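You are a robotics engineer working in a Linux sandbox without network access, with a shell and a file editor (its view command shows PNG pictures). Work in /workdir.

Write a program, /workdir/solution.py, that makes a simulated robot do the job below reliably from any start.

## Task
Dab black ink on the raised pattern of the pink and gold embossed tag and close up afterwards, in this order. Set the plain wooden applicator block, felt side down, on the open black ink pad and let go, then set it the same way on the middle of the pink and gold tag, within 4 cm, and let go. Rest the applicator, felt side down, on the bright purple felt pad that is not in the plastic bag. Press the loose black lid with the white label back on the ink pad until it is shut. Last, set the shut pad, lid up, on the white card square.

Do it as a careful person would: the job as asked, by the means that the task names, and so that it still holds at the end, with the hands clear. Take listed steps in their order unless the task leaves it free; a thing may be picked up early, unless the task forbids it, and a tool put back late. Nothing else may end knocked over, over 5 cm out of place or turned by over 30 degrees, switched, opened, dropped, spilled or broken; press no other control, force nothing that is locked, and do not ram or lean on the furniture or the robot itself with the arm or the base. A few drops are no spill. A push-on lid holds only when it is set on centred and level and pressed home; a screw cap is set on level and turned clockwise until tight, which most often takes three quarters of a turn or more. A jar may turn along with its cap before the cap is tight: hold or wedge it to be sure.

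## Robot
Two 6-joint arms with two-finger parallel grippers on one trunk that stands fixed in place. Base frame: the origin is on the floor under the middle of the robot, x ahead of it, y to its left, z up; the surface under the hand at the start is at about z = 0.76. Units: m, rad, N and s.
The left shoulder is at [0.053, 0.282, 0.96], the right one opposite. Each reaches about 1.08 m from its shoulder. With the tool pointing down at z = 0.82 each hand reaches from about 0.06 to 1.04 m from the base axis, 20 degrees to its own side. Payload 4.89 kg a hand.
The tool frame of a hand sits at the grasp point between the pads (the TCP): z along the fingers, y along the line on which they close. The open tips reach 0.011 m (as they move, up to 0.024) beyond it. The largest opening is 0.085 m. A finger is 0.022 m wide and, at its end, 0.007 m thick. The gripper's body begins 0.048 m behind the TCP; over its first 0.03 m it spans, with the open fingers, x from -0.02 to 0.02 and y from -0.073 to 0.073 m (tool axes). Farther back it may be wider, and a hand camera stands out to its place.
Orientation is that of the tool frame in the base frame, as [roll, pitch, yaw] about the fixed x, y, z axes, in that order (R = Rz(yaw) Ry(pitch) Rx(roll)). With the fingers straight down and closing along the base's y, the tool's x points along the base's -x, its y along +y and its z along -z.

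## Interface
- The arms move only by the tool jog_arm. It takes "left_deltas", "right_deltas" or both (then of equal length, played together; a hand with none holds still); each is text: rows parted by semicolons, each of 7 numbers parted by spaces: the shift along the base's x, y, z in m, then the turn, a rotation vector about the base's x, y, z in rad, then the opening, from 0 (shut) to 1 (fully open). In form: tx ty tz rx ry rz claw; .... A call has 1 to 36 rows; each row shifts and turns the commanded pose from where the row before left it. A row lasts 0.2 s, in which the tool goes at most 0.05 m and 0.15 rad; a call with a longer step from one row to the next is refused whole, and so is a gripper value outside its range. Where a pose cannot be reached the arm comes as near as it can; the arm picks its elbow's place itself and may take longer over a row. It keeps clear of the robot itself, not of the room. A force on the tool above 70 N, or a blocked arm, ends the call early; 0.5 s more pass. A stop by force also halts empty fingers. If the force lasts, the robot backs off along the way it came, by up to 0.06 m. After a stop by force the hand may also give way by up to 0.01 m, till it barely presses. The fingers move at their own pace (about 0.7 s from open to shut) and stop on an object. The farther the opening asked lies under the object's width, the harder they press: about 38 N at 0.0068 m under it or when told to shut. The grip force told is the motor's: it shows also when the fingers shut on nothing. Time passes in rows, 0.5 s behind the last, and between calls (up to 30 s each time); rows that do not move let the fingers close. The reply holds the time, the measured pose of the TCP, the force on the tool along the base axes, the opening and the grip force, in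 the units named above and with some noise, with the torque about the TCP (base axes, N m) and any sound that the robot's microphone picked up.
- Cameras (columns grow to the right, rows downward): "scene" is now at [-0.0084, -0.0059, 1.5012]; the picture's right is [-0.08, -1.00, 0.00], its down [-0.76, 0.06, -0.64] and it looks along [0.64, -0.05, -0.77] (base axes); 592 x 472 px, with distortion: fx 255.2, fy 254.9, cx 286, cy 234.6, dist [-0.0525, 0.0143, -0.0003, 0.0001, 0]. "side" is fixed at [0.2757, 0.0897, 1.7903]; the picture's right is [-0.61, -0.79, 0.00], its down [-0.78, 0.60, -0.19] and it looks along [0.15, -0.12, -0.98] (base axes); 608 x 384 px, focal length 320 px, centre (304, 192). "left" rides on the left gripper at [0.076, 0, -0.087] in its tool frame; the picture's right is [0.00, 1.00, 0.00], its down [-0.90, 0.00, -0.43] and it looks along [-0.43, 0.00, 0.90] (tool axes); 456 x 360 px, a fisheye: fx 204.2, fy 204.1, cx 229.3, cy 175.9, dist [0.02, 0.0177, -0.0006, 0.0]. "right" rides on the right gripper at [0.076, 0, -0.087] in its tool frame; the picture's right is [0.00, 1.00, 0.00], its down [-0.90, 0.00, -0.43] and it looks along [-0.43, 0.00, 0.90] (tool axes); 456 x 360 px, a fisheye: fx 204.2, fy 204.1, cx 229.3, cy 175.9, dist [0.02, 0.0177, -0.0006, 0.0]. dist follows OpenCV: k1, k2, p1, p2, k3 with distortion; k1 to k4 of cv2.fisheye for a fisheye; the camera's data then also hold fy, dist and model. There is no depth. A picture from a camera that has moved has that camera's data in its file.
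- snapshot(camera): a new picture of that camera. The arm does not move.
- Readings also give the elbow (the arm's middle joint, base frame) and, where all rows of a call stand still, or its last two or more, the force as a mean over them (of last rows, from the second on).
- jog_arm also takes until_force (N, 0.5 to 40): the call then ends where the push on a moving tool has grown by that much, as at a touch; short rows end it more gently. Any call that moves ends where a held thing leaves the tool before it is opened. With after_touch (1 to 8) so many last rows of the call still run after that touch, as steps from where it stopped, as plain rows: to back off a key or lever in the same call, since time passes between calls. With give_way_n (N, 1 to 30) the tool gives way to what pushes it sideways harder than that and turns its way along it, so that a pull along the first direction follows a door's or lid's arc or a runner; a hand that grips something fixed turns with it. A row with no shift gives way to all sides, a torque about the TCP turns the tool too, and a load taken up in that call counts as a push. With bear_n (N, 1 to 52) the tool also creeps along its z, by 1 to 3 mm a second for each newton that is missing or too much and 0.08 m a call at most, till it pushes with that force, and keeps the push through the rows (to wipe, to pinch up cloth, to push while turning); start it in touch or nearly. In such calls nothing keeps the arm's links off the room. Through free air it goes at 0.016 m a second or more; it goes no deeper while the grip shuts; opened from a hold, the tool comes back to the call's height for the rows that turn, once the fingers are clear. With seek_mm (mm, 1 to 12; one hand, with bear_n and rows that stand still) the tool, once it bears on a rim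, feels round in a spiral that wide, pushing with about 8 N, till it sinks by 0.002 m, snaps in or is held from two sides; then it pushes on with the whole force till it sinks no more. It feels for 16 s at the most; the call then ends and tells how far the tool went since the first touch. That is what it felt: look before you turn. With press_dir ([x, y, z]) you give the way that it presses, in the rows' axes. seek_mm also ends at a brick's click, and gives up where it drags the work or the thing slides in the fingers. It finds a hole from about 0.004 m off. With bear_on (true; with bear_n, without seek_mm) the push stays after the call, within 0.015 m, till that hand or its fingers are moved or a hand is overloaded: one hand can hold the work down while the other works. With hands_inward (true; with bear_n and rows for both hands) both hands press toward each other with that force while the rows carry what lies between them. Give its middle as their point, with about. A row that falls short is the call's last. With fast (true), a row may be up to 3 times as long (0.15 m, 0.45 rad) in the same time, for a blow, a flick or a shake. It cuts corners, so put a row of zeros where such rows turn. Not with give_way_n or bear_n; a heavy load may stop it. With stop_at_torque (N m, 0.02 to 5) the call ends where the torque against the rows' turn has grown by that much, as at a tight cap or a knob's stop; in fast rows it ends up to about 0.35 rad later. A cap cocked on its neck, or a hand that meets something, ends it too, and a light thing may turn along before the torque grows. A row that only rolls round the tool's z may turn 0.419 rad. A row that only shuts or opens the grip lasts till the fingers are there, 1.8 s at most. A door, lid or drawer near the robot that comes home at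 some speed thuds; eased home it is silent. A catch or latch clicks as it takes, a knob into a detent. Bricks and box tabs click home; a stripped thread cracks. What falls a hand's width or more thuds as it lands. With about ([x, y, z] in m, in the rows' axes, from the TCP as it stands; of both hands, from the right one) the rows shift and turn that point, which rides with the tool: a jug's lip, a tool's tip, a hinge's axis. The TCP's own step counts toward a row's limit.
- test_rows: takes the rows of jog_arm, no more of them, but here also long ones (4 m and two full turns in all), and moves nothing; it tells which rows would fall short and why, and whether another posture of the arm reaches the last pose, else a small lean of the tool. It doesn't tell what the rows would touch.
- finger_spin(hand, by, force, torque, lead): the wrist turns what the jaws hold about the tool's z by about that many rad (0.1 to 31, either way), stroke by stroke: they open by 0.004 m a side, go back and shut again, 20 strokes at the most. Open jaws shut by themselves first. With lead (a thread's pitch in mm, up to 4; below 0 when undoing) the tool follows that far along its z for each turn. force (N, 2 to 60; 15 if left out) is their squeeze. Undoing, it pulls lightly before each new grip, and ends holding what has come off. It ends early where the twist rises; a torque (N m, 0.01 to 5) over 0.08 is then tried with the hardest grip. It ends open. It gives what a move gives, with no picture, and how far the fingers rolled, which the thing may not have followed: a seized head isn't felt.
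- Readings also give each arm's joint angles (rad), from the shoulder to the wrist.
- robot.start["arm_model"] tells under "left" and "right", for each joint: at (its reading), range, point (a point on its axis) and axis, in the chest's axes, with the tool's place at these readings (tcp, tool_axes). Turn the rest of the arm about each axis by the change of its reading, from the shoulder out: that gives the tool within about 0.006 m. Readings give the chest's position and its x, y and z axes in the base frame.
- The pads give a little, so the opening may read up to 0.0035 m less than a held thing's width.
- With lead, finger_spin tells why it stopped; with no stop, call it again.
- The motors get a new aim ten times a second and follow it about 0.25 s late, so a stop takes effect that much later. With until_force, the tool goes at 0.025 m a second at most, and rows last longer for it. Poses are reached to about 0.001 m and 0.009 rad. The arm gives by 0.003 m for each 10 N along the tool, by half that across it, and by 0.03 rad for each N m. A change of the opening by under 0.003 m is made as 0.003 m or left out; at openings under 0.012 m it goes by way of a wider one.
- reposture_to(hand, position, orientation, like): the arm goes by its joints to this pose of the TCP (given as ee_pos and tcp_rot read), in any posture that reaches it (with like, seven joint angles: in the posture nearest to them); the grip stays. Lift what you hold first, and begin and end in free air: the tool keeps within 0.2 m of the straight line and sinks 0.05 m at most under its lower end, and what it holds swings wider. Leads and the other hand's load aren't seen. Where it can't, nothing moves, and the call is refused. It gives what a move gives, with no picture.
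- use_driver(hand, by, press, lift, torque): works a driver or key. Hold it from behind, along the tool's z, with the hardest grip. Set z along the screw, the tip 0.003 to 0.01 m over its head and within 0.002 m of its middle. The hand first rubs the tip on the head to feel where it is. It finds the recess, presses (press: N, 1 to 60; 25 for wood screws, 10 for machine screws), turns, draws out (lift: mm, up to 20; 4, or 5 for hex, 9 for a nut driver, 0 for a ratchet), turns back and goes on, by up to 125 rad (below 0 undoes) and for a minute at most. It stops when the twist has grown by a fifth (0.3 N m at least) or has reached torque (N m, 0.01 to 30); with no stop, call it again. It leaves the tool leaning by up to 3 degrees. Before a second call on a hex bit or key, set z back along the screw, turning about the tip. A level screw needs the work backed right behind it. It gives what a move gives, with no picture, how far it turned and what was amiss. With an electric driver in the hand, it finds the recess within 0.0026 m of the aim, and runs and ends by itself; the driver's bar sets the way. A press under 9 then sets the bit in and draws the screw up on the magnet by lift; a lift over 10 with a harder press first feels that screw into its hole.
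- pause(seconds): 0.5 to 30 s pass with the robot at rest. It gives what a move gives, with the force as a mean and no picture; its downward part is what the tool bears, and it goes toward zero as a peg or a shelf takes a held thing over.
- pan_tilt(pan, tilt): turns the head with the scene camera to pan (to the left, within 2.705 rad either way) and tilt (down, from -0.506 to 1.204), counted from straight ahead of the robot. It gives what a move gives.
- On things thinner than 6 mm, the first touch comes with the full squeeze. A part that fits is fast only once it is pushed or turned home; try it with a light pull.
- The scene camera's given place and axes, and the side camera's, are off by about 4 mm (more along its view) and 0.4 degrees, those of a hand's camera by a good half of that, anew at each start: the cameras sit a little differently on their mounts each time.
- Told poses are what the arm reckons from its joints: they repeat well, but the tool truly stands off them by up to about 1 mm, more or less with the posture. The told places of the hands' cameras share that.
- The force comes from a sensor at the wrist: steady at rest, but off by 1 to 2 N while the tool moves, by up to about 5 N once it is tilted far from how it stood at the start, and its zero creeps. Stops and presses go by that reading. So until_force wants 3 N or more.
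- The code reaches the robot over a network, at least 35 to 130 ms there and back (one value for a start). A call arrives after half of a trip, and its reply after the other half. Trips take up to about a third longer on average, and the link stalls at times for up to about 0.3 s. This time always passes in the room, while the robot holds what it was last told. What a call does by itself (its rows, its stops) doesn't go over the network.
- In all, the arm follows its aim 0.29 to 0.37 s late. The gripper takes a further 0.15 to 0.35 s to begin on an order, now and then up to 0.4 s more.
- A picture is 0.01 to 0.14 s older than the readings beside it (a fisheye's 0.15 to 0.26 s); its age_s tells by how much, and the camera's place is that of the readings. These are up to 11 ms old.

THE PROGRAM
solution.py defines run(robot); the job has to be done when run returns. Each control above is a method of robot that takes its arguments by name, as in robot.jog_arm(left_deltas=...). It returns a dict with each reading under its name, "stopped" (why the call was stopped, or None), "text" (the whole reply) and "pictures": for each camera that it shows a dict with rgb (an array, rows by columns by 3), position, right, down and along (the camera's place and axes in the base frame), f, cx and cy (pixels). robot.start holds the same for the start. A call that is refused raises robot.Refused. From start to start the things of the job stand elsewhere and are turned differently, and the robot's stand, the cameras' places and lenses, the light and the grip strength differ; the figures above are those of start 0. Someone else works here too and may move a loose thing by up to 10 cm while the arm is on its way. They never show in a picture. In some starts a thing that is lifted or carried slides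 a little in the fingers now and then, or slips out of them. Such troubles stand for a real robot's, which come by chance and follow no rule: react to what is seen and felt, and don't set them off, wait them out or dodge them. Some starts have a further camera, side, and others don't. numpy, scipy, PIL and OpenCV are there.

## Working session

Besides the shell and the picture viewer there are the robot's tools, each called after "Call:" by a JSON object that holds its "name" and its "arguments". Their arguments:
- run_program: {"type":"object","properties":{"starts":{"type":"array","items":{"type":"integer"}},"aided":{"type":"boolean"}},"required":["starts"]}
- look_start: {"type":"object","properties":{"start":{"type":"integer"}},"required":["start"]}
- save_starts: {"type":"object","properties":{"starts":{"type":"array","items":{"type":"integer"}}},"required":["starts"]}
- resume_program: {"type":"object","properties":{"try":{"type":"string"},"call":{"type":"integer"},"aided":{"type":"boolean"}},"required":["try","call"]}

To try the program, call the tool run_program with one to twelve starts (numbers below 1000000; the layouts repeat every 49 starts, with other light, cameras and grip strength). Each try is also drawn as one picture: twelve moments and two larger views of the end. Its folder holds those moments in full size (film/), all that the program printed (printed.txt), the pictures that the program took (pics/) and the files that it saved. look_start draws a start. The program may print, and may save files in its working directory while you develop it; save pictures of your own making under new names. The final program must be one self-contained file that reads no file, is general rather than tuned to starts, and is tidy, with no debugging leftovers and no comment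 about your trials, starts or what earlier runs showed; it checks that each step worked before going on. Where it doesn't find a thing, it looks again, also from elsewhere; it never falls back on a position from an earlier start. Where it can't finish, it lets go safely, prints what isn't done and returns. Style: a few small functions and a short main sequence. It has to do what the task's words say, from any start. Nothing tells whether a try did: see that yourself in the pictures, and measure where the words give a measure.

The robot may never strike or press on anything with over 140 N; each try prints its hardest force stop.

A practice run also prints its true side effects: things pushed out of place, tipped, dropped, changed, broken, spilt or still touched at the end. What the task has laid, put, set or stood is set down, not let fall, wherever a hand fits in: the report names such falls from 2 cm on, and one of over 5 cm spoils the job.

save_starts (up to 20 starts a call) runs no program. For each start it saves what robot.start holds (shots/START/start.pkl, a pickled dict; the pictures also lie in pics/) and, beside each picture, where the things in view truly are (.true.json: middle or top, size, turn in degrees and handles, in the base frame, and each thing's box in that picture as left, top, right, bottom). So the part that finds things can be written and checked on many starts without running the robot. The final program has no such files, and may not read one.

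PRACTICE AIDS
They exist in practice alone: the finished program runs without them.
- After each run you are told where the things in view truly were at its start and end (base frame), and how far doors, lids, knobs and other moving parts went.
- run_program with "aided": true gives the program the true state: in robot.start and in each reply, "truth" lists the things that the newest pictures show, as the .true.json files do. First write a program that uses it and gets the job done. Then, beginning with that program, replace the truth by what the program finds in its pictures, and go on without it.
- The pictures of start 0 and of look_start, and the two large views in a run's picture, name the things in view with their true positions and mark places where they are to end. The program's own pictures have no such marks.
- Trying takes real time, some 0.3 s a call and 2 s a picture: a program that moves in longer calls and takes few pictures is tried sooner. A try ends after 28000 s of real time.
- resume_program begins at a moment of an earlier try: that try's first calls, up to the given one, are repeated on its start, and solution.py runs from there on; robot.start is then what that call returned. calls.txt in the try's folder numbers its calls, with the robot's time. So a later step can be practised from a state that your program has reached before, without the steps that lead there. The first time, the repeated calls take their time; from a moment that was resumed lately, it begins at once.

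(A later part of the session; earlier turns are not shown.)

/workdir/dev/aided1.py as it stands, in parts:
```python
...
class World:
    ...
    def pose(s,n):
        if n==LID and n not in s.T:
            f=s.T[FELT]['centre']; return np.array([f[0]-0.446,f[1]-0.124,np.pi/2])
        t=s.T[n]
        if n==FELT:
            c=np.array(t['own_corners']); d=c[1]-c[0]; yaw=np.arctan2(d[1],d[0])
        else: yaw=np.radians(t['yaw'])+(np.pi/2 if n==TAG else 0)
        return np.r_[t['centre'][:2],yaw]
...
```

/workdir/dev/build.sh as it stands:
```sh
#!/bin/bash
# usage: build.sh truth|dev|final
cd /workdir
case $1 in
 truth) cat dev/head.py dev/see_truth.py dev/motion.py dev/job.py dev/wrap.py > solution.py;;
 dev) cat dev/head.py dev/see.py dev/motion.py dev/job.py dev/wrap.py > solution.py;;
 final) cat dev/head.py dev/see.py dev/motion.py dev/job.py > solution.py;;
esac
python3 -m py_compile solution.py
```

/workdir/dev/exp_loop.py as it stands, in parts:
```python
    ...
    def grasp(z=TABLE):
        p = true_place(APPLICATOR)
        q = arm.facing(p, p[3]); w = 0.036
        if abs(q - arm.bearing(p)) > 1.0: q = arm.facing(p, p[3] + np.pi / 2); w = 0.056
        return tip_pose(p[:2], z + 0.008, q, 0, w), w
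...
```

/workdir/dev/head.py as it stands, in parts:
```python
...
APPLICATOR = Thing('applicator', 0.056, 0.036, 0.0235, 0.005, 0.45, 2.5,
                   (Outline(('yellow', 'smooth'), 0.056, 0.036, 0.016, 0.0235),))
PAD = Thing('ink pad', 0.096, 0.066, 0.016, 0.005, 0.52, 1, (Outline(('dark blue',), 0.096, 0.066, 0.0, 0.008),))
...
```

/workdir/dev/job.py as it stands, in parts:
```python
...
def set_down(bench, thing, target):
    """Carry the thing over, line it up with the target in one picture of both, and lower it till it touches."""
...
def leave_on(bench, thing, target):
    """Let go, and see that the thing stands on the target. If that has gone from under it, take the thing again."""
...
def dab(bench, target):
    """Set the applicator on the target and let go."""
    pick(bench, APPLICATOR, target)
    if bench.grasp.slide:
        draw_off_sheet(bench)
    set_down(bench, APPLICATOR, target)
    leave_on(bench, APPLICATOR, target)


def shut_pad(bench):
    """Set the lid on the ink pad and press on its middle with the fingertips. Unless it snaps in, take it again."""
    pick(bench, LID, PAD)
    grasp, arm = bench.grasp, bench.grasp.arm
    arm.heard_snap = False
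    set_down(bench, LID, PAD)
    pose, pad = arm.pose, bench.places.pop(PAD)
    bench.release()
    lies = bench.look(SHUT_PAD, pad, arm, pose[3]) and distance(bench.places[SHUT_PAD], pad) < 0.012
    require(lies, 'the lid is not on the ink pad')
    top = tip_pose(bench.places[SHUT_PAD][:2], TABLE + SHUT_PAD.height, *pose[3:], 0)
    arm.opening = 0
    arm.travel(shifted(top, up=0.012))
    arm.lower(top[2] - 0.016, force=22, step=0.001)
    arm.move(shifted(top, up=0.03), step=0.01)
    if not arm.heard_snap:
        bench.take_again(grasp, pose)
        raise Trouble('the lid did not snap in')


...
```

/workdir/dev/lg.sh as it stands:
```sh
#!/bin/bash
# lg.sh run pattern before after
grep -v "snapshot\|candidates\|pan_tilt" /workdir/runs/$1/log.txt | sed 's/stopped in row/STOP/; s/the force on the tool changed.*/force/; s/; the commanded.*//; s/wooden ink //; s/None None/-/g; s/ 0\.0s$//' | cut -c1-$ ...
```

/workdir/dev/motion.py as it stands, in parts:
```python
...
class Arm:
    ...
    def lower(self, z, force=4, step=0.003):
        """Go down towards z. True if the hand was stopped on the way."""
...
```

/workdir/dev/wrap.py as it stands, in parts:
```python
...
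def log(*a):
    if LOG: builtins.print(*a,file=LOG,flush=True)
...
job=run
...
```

```bash
cd /workdir; W=190 dev/lg.sh 059_start268 "PRINT" 12 12
```

```text
   recognise lid [0.4716, 0.0015, 0.76, 4.7057] true [0.47, 0.0, 0.76, -1.571] err 2.2 mm -0.4 deg 1.7s
   PLAN lid ink pad right 0.066 [4.720e-01 1.000e-03 7.800e-01 1.564e+00 0.000e+00] [ 0.66  -0.142  0.796  1.358  0.   ] 3.14 None 3.2s
64 l 18  t 155.8 [0.3596, 0.5195, 0.9997] [-0.3 -0.1] [-0.3, -0.8, 0.1] 0.0846
65 r 21  t 160.8 [0.6632, -0.1217, 0.8797] [78. -0.] [-0.1, -0.2, 0.1] 0.0846
   recognise ink pad [0.6598, -0.1435, 0.76, 1.3546] true [0.66, -0.143, 0.76, 1.361] err 0.5 mm -0.4 deg 0.2s
   PLAN lid ink pad right 0.066 [4.720e-01 1.000e-03 7.800e-01 1.564e+00 0.000e+00] [ 0.66  -0.144  0.796  1.355  0.   ] 3.14 None
67 r 4  t 163.0 [0.6591, -0.143, 0.8102] [77.9 -0. ] [0.9, 0.5, -0.6] 0.08
   MOVED black ink pad [0.66, -0.143, 0.768] 78.0 -> [0.675, -0.083, 0.768] 78.0 0 None
68 r 7 5 t 165.1 [0.6595, -0.1431, 0.7797] [77.9 -0. ] [-0.2, 0.7, -0.5] 0.08
   MOVED black ink pad [0.675, -0.083, 0.768] 78.0 -> [0.677, -0.075, 0.768] 78.0 0 None
69 r 1  t 166.4 [0.6594, -0.1431, 0.7797] [77.9 -0. ] [-0.1, 0.5, -0.5] 0.0581
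70 r 1  t 167.8 [0.6594, -0.1431, 0.7797] [77.9 -0. ] [0.0, 0.8, -0.5] 0.08
PRINT Could not shut the ink pad: the grip missed the ink pad
71 r 23  t 173.1 [0.3594, -0.5195, 0.9999] [0.1 0.1] [0.3, 0.5, -1.2] 0.08
74 r 17  t 179.2 [0.6893, -0.1614, 0.8791] [24.9 -0.2] [0.5, 0.3, -0.3] 0.0846
   recognise ink pad None true [0.677, -0.075, 0.76, 1.361]  0.2s
76 r 5  t 181.2 [0.7248, -0.0854, 0.8799] [29.  -0.1] [0.7, 0.3, -1.0] 0.0846
   recognise ink pad [0.676, -0.0747, 0.76, 1.3567] true [0.677, -0.075, 0.76, 1.361] err 1.0 mm -0.3 deg 0.2s
78 r 19  t 187.6 [0.3593, -0.5194, 0.9996] [-0.  -0.1] [0.7, 0.8, -0.6] 0.0846
79 l 18  t 191.9 [0.4746, -0.0295, 0.88] [-44.6  -0. ] [-0.3, 0.2, 0.1] 0.0846
   recognise lid [0.4719, 0.0024, 0.76, 4.7065] true [0.47, 0.0, 0.76, -1.571] err 3.0 mm -0.3 deg 1.7s
   PLAN lid ink pad right 0.066 [0.472 0.002 0.78  1.565 0.   ] [ 0.676 -0.075  0.796  1.357  0.   ] 3.14 None 3.3s
81 l 18  t 198.0 [0.3595, 0.5198, 1.0002] [-0.3  0.1] [0.2, -0.6, -0.1] 0.0846
82 r 21  t 202.9 [0.7087, -0.0608, 0.8795] [77.8  0.1] [0.4, -0.2, 0.0] 0.0846
   recognise ink pad [0.6772, -0.075, 0.76, 1.3482] true [0.677, -0.075, 0.76, 1.361] err 0.2 mm -0.8 deg 0.3s
```

```bash
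cd /workdir; cat dev/exp_felt.py | cut -c1-220; echo ----; cat dev/exp_var.py | cut -c1-220; ls runs/059_start264/pics | head -20; grep -n "used brown" runs/059_start264/log.txt | cut -c1-200 | head
```

```text
def run(robot):
    log=open('log.txt','w'); say=print
    globals()['print']=lambda *a,**k: say(*a,file=log,flush=True)
    w=World(robot)
    for a in w.arms: a.park()
    w.note(robot.pan_tilt(pan=0.0,tilt=0.85)); w.snap('scene','s')
    L,R=w.arms; p=w.pose(APP); arm=R; FE='used brown applicator felt'
    yaw=wrap(p[2]+0.6*arm.side,np.pi)-0.6*arm.side
    a=grasp_pose(p[:2],yaw,0,0.036,0.76,0.008)
    arm.claw=0.62; arm.move(np.r_[a[:2],0.88,a[3:]],a+[0,0,.02,0,0]); arm.move(a,step=0.01); arm.grip(0)
    def check(tag):
        b=arm.cmd.copy(); w.T.pop(FE,None)
        arm.move(arm.at(a[2]+0.06)); w.snap('right','c'); w.snap('scene','c'); t=w.T.get(FE); say(tag,t and (t['centre'],t['yaw'],t['tilt']),w.T[APP]['centre'])
        return t if t and t['centre'][2]<0.77 else None
    off=None
    for F in (1,3,6,12,20):
        arm.move(arm.at(a[2]+0.003)); arm.move(arm.at(a[2]-F/2400),step=0.002); f0=w.last['right_wrist_force']
        arm.move(arm.cmd+[0.015,0,0,0,0],step=0.003); f1=w.last['right_wrist_force']
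        off=check('slide %s %s'%(f0,f1))
        if off: break
    if off:
        for F in (1,3,6,12,25):
            arm.move(np.r_[off['centre'][:2],a[2]+0.004,a[3:]]); arm.move(arm.at(a[2]-F/2400),step=0.002); o=w.last
            off=check('press %s %s'%(o['right_wrist_force'],'heard' in o['text']))
            if not off: break
    arm.move(arm.at(a[2]+0.001)); arm.grip(0.05); arm.move(arm.at(0.86)); arm.park()
----

import os
AP, SH = 'wooden ink applicator', 'stained craft sheet'
def top(): return round((TRUE[SH]['top_z'] - TABLE) * 1e3)
def job(robot):
    try: trial(robot)
    except Trouble as t: log('X', 'TROUBLE', t)
    robot.pan_tilt(pan=0.0, tilt=-0.4); TRUE.clear()
def trial(robot):
    name = NAMES_TRIED[int.from_bytes(os.urandom(2), 'little') % len(NAMES_TRIED)]
    bench = Bench(robot); bench.let_go(); bench.survey()
    taken = pick(bench, APPLICATOR, PAD); g = bench.grasp; arm, helper = g.arm, bench.other(g.arm)
    length = np.linalg.norm(g.slide.path[-1][:2]); way = g.slide.path[-1][:2] / length
    first, stages, step = VARIANTS[name](length)
    at = lambda far, up, side=0.0, turn=0.0: g.take + np.r_[far * way + side * turned(way, np.pi / 2), up, turn, 0]
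    arm.move(at(0, first), step=0.002); tops = [top()]
    if tops[0] < first * 1e3: log('X', name, 'free', tops); return
    helper.opening = 0; pin = g.slide.pin
    helper.travel(shifted(pin, up=0.025)); helper.lower(pin[2] - 0.01, step=0.002); helper.move(shifted(helper.pose, up=-0.003), step=0.002)
    tops.append(top())
    for stage in stages:
        arm.move(*[at(*s) for s in stage], step=step); tops.append(top())
        if tops[-1] < 5: break
    arm.move(arm.at_height(g.take[2] + 0.035), step=0.005); tops.append(top())
    helper.move(shifted(helper.pose, up=0.03)); helper.park()
    arm.move(np.r_[g.leave[:2], arm.pose[2], g.leave[3:]], step=0.025)
    arm.lower(g.leave[2] - 0.01, step=0.002); z = TRUE[AP]['centre'][2]
    log('X', name, 'z', z, tops, g.width, round(np.degrees(wrap(taken[3] - np.arctan2(*way[::-1]), np.pi))), round(length, 2), np.round(np.subtract(TRUE[SH]['centre'][:2], SHEET0), 3))
    bench.release(); arm.park()
_pick = pick
def pick(*a):
    global SHEET0
    out = _pick(*a); SHEET0 = TRUE[SH]['centre'][:2]; return out
def ramp(L, a, b, d=0.018):
    return [[(f, a + (b - a) * min(f / 0.06, 1))] for f in np.arange(d, L + d, d)]
VARIANTS = {
    'low': lambda L: (0.008, ramp(L, 0.008, 0.008), 0.001),
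    'high': lambda L: (0.032, ramp(L, 0.032, 0.035), 0.001),
    'fast': lambda L: (0.015, ramp(L, 0.015, 0.025), 0.006),
    'zigzag': lambda L: (0.015, [[(f + k * 0.003 + e, 0.015) for k in range(6) for e in (0.0045, 0.003)] for f in np.arange(0, L, 0.018)], 0.0016),
}
NAMES_TRIED = ['low']
000_left.json
000_left.png
000_right.json
000_right.png
000_scene.json
000_scene.png
000_side.json
000_side.png
005_scene.json
005_scene.png
008_left.json
008_left.png
012_right.json
012_right.png
016_left.json
016_left.png
039_left.json
039_left.png
047_left.json
047_left.png
194:END ('wooden ink applicator', [0.917, 0.168, 0.773], [0.762, 0.783]) ('used brown applicator felt', [0.782, 0.207, 0.764], [0.76, 0.767]) ('purple felt pad', [0.916, 0.174, 0.761], None) ('black i
```

View /workdir/runs/059_start264/film.png

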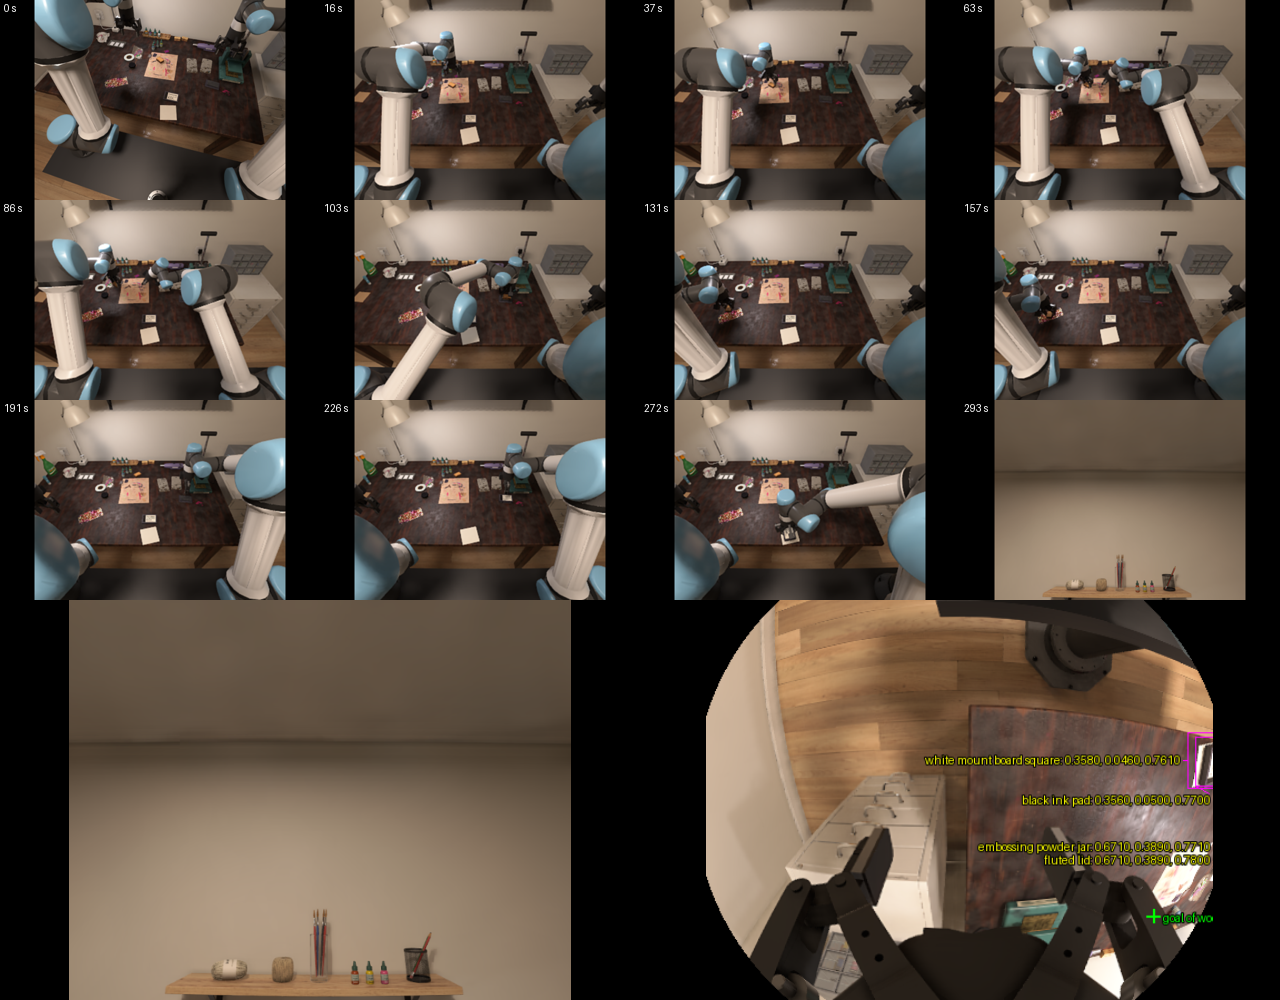

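```bash
cd /workdir; grep -l "off=check" runs/*/solution.py | while read f; do d=$(dirname $f); echo $d; cat $d/log.txt | cut -c1-200 | head -14; done; grep -l "plan_slide" runs/*/solution.py | sed 's/_start.*//' | sort -u | tr '\n' ' '
```

```text
runs/018_start18
  l 10 {} -> 2.7 [0.3599, 0.52, 1.0001] [0.1 0.2] [-0.2, 0.1, 0.0] 0.0852 0.1 []
  r 12 {} -> 5.8 [0.3595, -0.5195, 0.9998] [-0.   0.2] [0.2, 0.1, -0.5] 0.0852 0.0 []
  snap scene s
  r 16 {} -> 11.1 [0.6415, -0.0951, 0.8108] [ 6.9 -0.2] [0.0, -0.4, -0.2] 0.0532 0.0 []
  r 3 {} -> 12.3 [0.6411, -0.0953, 0.7906] [ 6.9 -0.2] [-0.5, -0.2, 0.2] 0.0532 0.0 []
  r 1 {} -> 13.6 [0.6411, -0.0953, 0.7907] [ 6.9 -0.2] [-0.4, -0.3, 0.1] 0.036 21.0 []
MOVED wooden ink applicator [0.641, -0.096, 0.773] -173.0 -> [0.641, -0.096, 0.776] -173.0 0
  r 1 {} -> 14.5 [0.641, -0.0956, 0.7936] [ 6.9 -0.2] [-0.4, -0.2, -0.4] 0.036 21.0 []
MOVED wooden ink applicator [0.641, -0.096, 0.776] -173.0 -> [0.641, -0.096, 0.773] -173.0 0
  r 2 {} -> 15.6 [0.6412, -0.0953, 0.7905] [ 6.9 -0.2] [0.0, 0.1, 0.3] 0.036 20.9 []
MOVED wooden ink applicator [0.641, -0.096, 0.773] -173.0 -> [0.656, -0.095, 0.773] -173.0 0
  r 6 {} -> 17.5 [0.6563, -0.0954, 0.7906] [ 6.9 -0.2] [-0.6, 0.2, 0.1] 0.036 20.6 []
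MOVED wooden ink applicator [0.656, -0.095, 0.773] -173.0 -> [0.656, -0.096, 0.833] -173.0 0
  r 2 {} -> 18.6 [0.6563, -0.0957, 0.8507] [ 6.9 -0.2] [-0.2, -0.1, -0.5] 0.036 20.4 []
runs/020 runs/021 runs/023 runs/024 runs/025 runs/026 runs/027 runs/029 runs/030 runs/031 runs/032 runs/033 runs/034 runs/035 runs/036 runs/037 runs/038 runs/039 runs/040 runs/041 runs/042 runs/043 runs/044 runs/045 runs/046 runs/047 runs/048 runs/049 runs/050 runs/051 runs/052 runs/053 runs/054 runs/055 runs/056 runs/059 
```

```bash
cd /workdir; grep "^slide\|^press" runs/018_start18/log.txt runs/018_start18/printed.txt | cut -c1-220; cat > solution.py <<'EOF'
import numpy as np
def run(robot):
    last=[robot.start]
    R=lambda o:(o['t'],o['left_ee_pos'],o['left_wrist_force'],[l[:30] for l in o['text'].split('\n') if not l.startswith(('left_','right_','t:','chest','head','left j','right j'))])
    def to(p,step,**k):
        d=np.array(p)-last[0]['left_ee_pos']; n=min(36,int(np.linalg.norm(d)/step)+1)
        o=robot.jog_arm(left_deltas=';'.join(['%.4f %.4f %.4f 0 0 0 0.5647'%tuple(d/n)]*n),**k); last[0]=o; print(R(o)); return o
    def tr():
        T={}
        for c in ('left','right','scene'):
            for t in robot.snapshot(camera=c)['truth']: T[t['name']]=t
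        print('  ',[(n[:14],T[n]['centre'],T[n].get('tilt'),T[n].get('foot_top_z',T[n].get('top_z'))) for n in ('wooden ink applicator','used brown applicator felt','stained craft sheet') if n in T])
    tr()
    for F in (3,10):
        to([0.780,0.208,0.815],0.02)
        to([0.780,0.208,0.78],0.0015,until_force=F)
        to([0.780,0.208,0.796],0.002); tr()
        to([0.7716,0.243,0.796],0.001); to([0.763,0.278,0.796],0.001); to([0.755,0.31,0.822],0.002); tr()
    robot.pan_tilt(pan=0.0, tilt=-0.4)
EOF
```

```text
runs/018_start18/printed.txt:slide [0.0, 0.1, 0.3] [-0.6, 0.2, 0.1] None [0.656, -0.096, 0.833]
runs/018_start18/printed.txt:slide [-1.1, -0.9, 3.5] [-2.4, -0.1, 4.2] None [0.671, -0.096, 0.834]
runs/018_start18/printed.txt:slide [-1.5, -0.5, 6.3] [-3.5, -0.2, 6.7] None [0.686, -0.096, 0.833]
runs/018_start18/printed.txt:slide [-3.9, -1.5, 11.1] [-4.4, -0.2, 11.0] None [0.701, -0.095, 0.833]
runs/018_start18/printed.txt:slide [-2.3, -2.0, 16.2] [-4.3, -0.7, 14.8] None [0.716, -0.096, 0.835]
```

Call:
{"name": "resume_program", "arguments": {"try": "059_start264", "call": 23, "aided": true}}

```text
start 264: the program ran to its end; ended at 148 s after 28 calls; force stops 0; side effects: applicator is still touched; craft sheet is still touched; picture: runs/060_start264/film.png
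truly, at the start (base frame, m): wooden ink applicator middle [0.785, 0.2, 0.773], turned 55.0 degrees; black ink pad middle [0.644, -0.21, 0.768], turned -96.0 degrees; inked embossed tag middle [0.499, 0.451, 0.761], turned 31.0 degrees; purple felt pad middle [0.916, 0.174, 0.761], its own corners [[0.891, 0.181, 0.761], [0.916, 0.153, 0.761], [0.936, 0.163, 0.761], [0.918, 0.197, 0.761]], 100% lying open; white mount board square middle [0.358, 0.046, 0.761], turned 103.0 degrees; press lever middle [0.868, -0.335, 0.997], turned to -0.0 degrees (shut 0.0, open 80.0); upper die middle [0.812, -0.335, 0.848], slid to -0.0 (shut 0.0, open 0.038); fluted lid middle [0.671, 0.389, 0.78], turned -120.0 degrees; embossing powder jar middle [0.671, 0.389, 0.771], turned -120.0 degrees; embossing press middle [0.82, -0.335, 0.837], turned -90.0 degrees; smooth foil tag middle [0.83, -0.161, 0.761], turned -94.0 degrees; green felt pad middle [0.794, 0.385, 0.77], its own corners [[0.773, 0.395, 0.766], [0.789, 0.363, 0.771], [0.814, 0.373, 0.774], [0.801, 0.407, 0.77]], 100% lying open; foil tape roll middle [0.756, 0.447, 0.768], turned -90.0 degrees; tan felt pad middle [0.79, 0.387, 0.767], its own corners [[0.772, 0.403, 0.763], [0.784, 0.366, 0.768], [0.807, 0.373, 0.771], [0.799, 0.409, 0.766]], 100% lying open; lamp head middle [0.785, 0.448, 1.303], turned to -0.0 degrees (shut -30.0, open 30.0); clean felt pad middle [0.802, 0.379, 0.767], its own corners [[0.792, 0.393, 0.764], [0.789, 0.364, 0.766], [0.812, 0.364, 0.769], [0.817, 0.394, 0.769]], 100% lying open
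truly, at the end (base frame, m): wooden ink applicator middle [0.757, 0.308, 0.807], turned 55.0 degrees; black ink pad middle [0.644, -0.21, 0.768], turned -96.0 degrees; inked embossed tag middle [0.499, 0.451, 0.761], turned 31.0 degrees; purple felt pad middle [0.916, 0.174, 0.761], its own corners [[0.891, 0.181, 0.761], [0.916, 0.153, 0.761], [0.936, 0.163, 0.761], [0.918, 0.197, 0.761]], 100% lying open; white mount board square middle [0.358, 0.046, 0.761], turned 103.0 degrees; stained craft sheet middle [0.752, 0.184, 0.762], its own corners [[0.61, 0.291, 0.76], [0.615, 0.071, 0.76], [0.894, 0.077, 0.76], [0.888, 0.297, 0.76]], 100% lying open; clean felt pad middle [0.795, 0.377, 0.763], its own corners [[0.785, 0.398, 0.762], [0.771, 0.376, 0.764], [0.805, 0.356, 0.765], [0.82, 0.378, 0.762]], 100% lying open; green felt pad middle [0.794, 0.385, 0.77], its own corners [[0.773, 0.395, 0.766], [0.789, 0.363, 0.771], [0.814, 0.373, 0.774], [0.801, 0.407, 0.77]], 100% lying open; clean felt pad middle [0.802, 0.379, 0.767], its own corners [[0.792, 0.393, 0.764], [0.789, 0.364, 0.766], [0.812, 0.364, 0.769], [0.817, 0.394, 0.769]], 100% lying open; speckled grey felt pad middle [0.836, 0.301, 0.763], its own corners [[0.814, 0.318, 0.764], [0.813, 0.289, 0.767], [0.857, 0.284, 0.762], [0.859, 0.313, 0.761]], 100% lying open; tan felt pad middle [0.79, 0.387, 0.767], its own corners [[0.772, 0.403, 0.763], [0.784, 0.366, 0.768], [0.807, 0.373, 0.771], [0.799, 0.409, 0.766]], 100% lying open; used brown applicator felt middle [0.783, 0.213, 0.763], turned 68.0 degrees; fluted lid middle [0.671, 0.389, 0.78], turned -120.0 degrees; wine red felt pad middle [0.829, 0.392, 0.764], its own corners [[0.819, 0.406, 0.764], [0.816, 0.375, 0.765], [0.839, 0.377, 0.763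], [0.841, 0.409, 0.765]], 100% lying open; black felt pad middle [0.855, 0.262, 0.763], its own corners [[0.836, 0.278, 0.764], [0.835, 0.25, 0.765], [0.871, 0.245, 0.763], [0.878, 0.275, 0.762]], 100% lying open; magenta felt pad middle [0.807, 0.409, 0.765], its own corners [[0.798, 0.422, 0.762], [0.785, 0.402, 0.762], [0.817, 0.394, 0.767], [0.829, 0.416, 0.768]], 100% lying open
truly, parts that move: press lever turns from 0 (shut) to 80 (open) degrees: -0 at the start, -0 to -0 on the way, -0 at the end; upper die slides from 0 (shut) to 38 (open) mm: -0 at the start, -0 to -0 on the way, -0 at the end; lamp head turns from -30 (shut) to 30 (open) degrees: -0 at the start, -0 to -0 on the way, -0 at the end
   [('wooden ink app', [0.756, 0.314, 0.807], 0, [0.797, 0.818]), ('used brown app', [0.782, 0.208, 0.765], 174, [0.76, 0.769]), ('stained craft ', [0.747, 0.174, 0.761], None, 0.77)]
(87.8, [0.7802, 0.2082, 0.8154], [0.1, 0.2, -0.5], [])
(92.5, [0.7802, 0.2078, 0.7882], [-0.2, -0.1, 0.9], ['stopped in row 21 (left hand):'])
(94.0, [0.78, 0.2077, 0.7953], [0.4, -0.4, -0.6], [])
   [('wooden ink app', [0.782, 0.206, 0.78], 0, [0.77, 0.791]), ('used brown app', [0.781, 0.2, 0.763], 177, [0.76, 0.766]), ('stained craft ', [0.747, 0.174, 0.762], None, 0.767)]
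(102.2, [0.7732, 0.244, 0.7957], [0.1, -0.6, -0.4], [])
(110.2, [0.7624, 0.2761, 0.7962], [0.2, -0.7, -0.5], [])
(115.3, [0.7557, 0.3092, 0.8219], [0.0, -0.4, -0.6], [])
   [('wooden ink app', [0.758, 0.308, 0.807], 0, [0.797, 0.818]), ('stained craft ', [0.747, 0.174, 0.762], None, 0.767)]
(117.5, [0.7795, 0.2079, 0.8146], [-0.2, -0.1, -0.1], [])
(123.1, [0.78, 0.2078, 0.788], [-0.7, -0.8, 1.7], ['stopped in row 24 (left hand):'])
(124.9, [0.78, 0.2078, 0.7954], [-0.2, -0.6, -0.7], [])
   [('wooden ink app', [0.782, 0.207, 0.781], 0, [0.77, 0.791]), ('used brown app', [0.782, 0.204, 0.765], 172, [0.76, 0.77]), ('stained craft ', [0.751, 0.177, 0.763], None, 0.773)]
(133.0, [0.7729, 0.2443, 0.7954], [0.2, -0.7, 0.0], [])
(141.0, [0.7615, 0.2766, 0.7954], [0.2, -0.2, -0.1], [])
(146.1, [0.7545, 0.3094, 0.8217], [0.3, -0.6, -0.5], [])
   [('wooden ink app', [0.757, 0.308, 0.807], 0, [0.796, 0.817]), ('used brown app', [0.783, 0.213, 0.763], 176, [0.76, 0.767]), ('stained craft ', [0.752, 0.184, 0.762], None, 0.767)]
```

```bash
cd /workdir; cat > dev/t_contact.py <<'EOF'
import re,glob,sys
for d in sorted(glob.glob('runs/05[349]_*')):
    L=open(d+'/log.txt').read().split('\n'); out=[]; leave=None; prev=None; slide=''
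    for l in L:
        m=re.match(r'\s+PLAN applicator (ink pad|tag|purple felt) \w+ [\d.]+ \[(.*?)\] \[(.*?)\] \S+ (\S+)',l)
        if m: leave=float(m.group(3).split()[2]); tg=m.group(1)[:3]; slide=slide or ('S' if m.group(4)!='None' else '')
        elif 'PLAN' in l: leave=None
        m=re.match(r'\d+ [lr] \d+ 3.5 t [\d.]+ \[(.*?)\]',l)
        if m and leave and 'stopped' in l: out.append('%s %.1f'%(tg,(float(m.group(1).split(',')[2])-leave)*1e3))
    print(d[5:],slide,out)
EOF
python3 dev/t_contact.py
```

```text
053_start234  ['ink 0.2', 'tag -0.3', 'pur 3.1']
053_start235  ['ink 0.7', 'tag -0.2']
053_start236 S ['ink 0.5', 'tag 0.2']
053_start237 S ['ink 0.6', 'tag -0.3']
053_start238 S ['ink 0.5', 'tag -0.8']
053_start239 S ['ink -0.1', 'tag 0.0']
053_start240 S ['ink 8.6', 'tag -0.6']
053_start241 S ['ink 3.8', 'tag 0.6']
053_start242 S ['ink 0.7', 'tag 0.2']
053_start243 S ['ink 0.5', 'tag -0.4']
053_start244 S ['ink 4.3', 'tag -0.5', 'pur 11.1']
053_start248 S ['ink 0.5', 'tag 3.2']
054_start246  ['ink 0.0', 'tag -0.5', 'tag -0.6']
054_start249  ['ink 2.8', 'tag -0.3', 'tag -0.5', 'pur 5.0']
054_start255  ['ink 0.0', 'tag 3.2', 'tag 8.7']
054_start259  ['ink -0.3', 'tag -0.2', 'tag -0.1']
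054_start260 S ['ink 2.0', 'tag -1.0', 'tag -0.1', 'pur 4.6']
054_start262 S ['ink -11.0', 'ink 2.8', 'tag -0.1', 'tag -0.5']
059_start150 S ['ink 0.8', 'tag -0.5']
059_start235  ['ink 0.5', 'tag -0.4']
059_start264 S ['ink -2.4', 'tag -0.2']
059_start265 S ['ink 0.5', 'tag 0.2']
059_start266 S ['ink 0.6', 'tag -0.1']
059_start267 S ['ink 0.1', 'tag 0.0']
059_start268 S ['ink -0.1', 'tag 6.1']
059_start269 S ['ink 0.0', 'tag -0.7', 'pur 5.0']
059_start270 S ['ink 0.7', 'tag 0.0']
059_start271  ['ink 0.6', 'tag 0.3']
059_start272 S ['ink 4.5', 'tag -0.3', 'pur 3.3']
059_start273 S ['ink 0.4', 'tag 2.2']
```

```bash
cd /workdir; python3 - <<'EOF'
p='dev/job.py'; s=open(p).read()
s=s.replace("arm.lower(top[2] - 0.016, force=22, step=0.001)","arm.lower(top[2] - 0.022, force=22, step=0.001)")
s=s.replace('''    set_down(bench, APPLICATOR, target)
    leave_on(bench, APPLICATOR, target)
''','''    set_down(bench, APPLICATOR, target)
    low = bench.grasp.arm.pose[2] < bench.grasp.leave[2] - 0.0015
    leave_on(bench, APPLICATOR, target)
    if low and target is PAD:
        print('The applicator sits low on the ink pad: its felt may have come off.')
''')
open(p,'w').write(s)
EOF
dev/build.sh final; wc solution.py; awk 'length>120' solution.py; python3 - <<'EOF'
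import ast,re
s=open('/workdir/solution.py').read(); t=ast.parse(s)
names=[n.name for n in ast.walk(t) if isinstance(n,(ast.FunctionDef,ast.ClassDef))]+[x.id for n in t.body if isinstance(n,ast.Assign) for x in ast.walk(n.targets[0]) if isinstance(x,ast.Name)]+[a.name for n in t.body if isinstance(n,(ast.Import,ast.ImportFrom)) for a in n.names]
print([n for n in names if len(re.findall(r'\b'+n+r'\b',s))<2])
print(re.findall('truth|open\(|pickle',s))
EOF
cp solution.py dev/final_v2.py
```

```text
  768  4471 37242 solution.py
['run', 'numpy']
['open(', 'open(']<stdin>:5: SyntaxWarning: invalid escape sequence '\('
```

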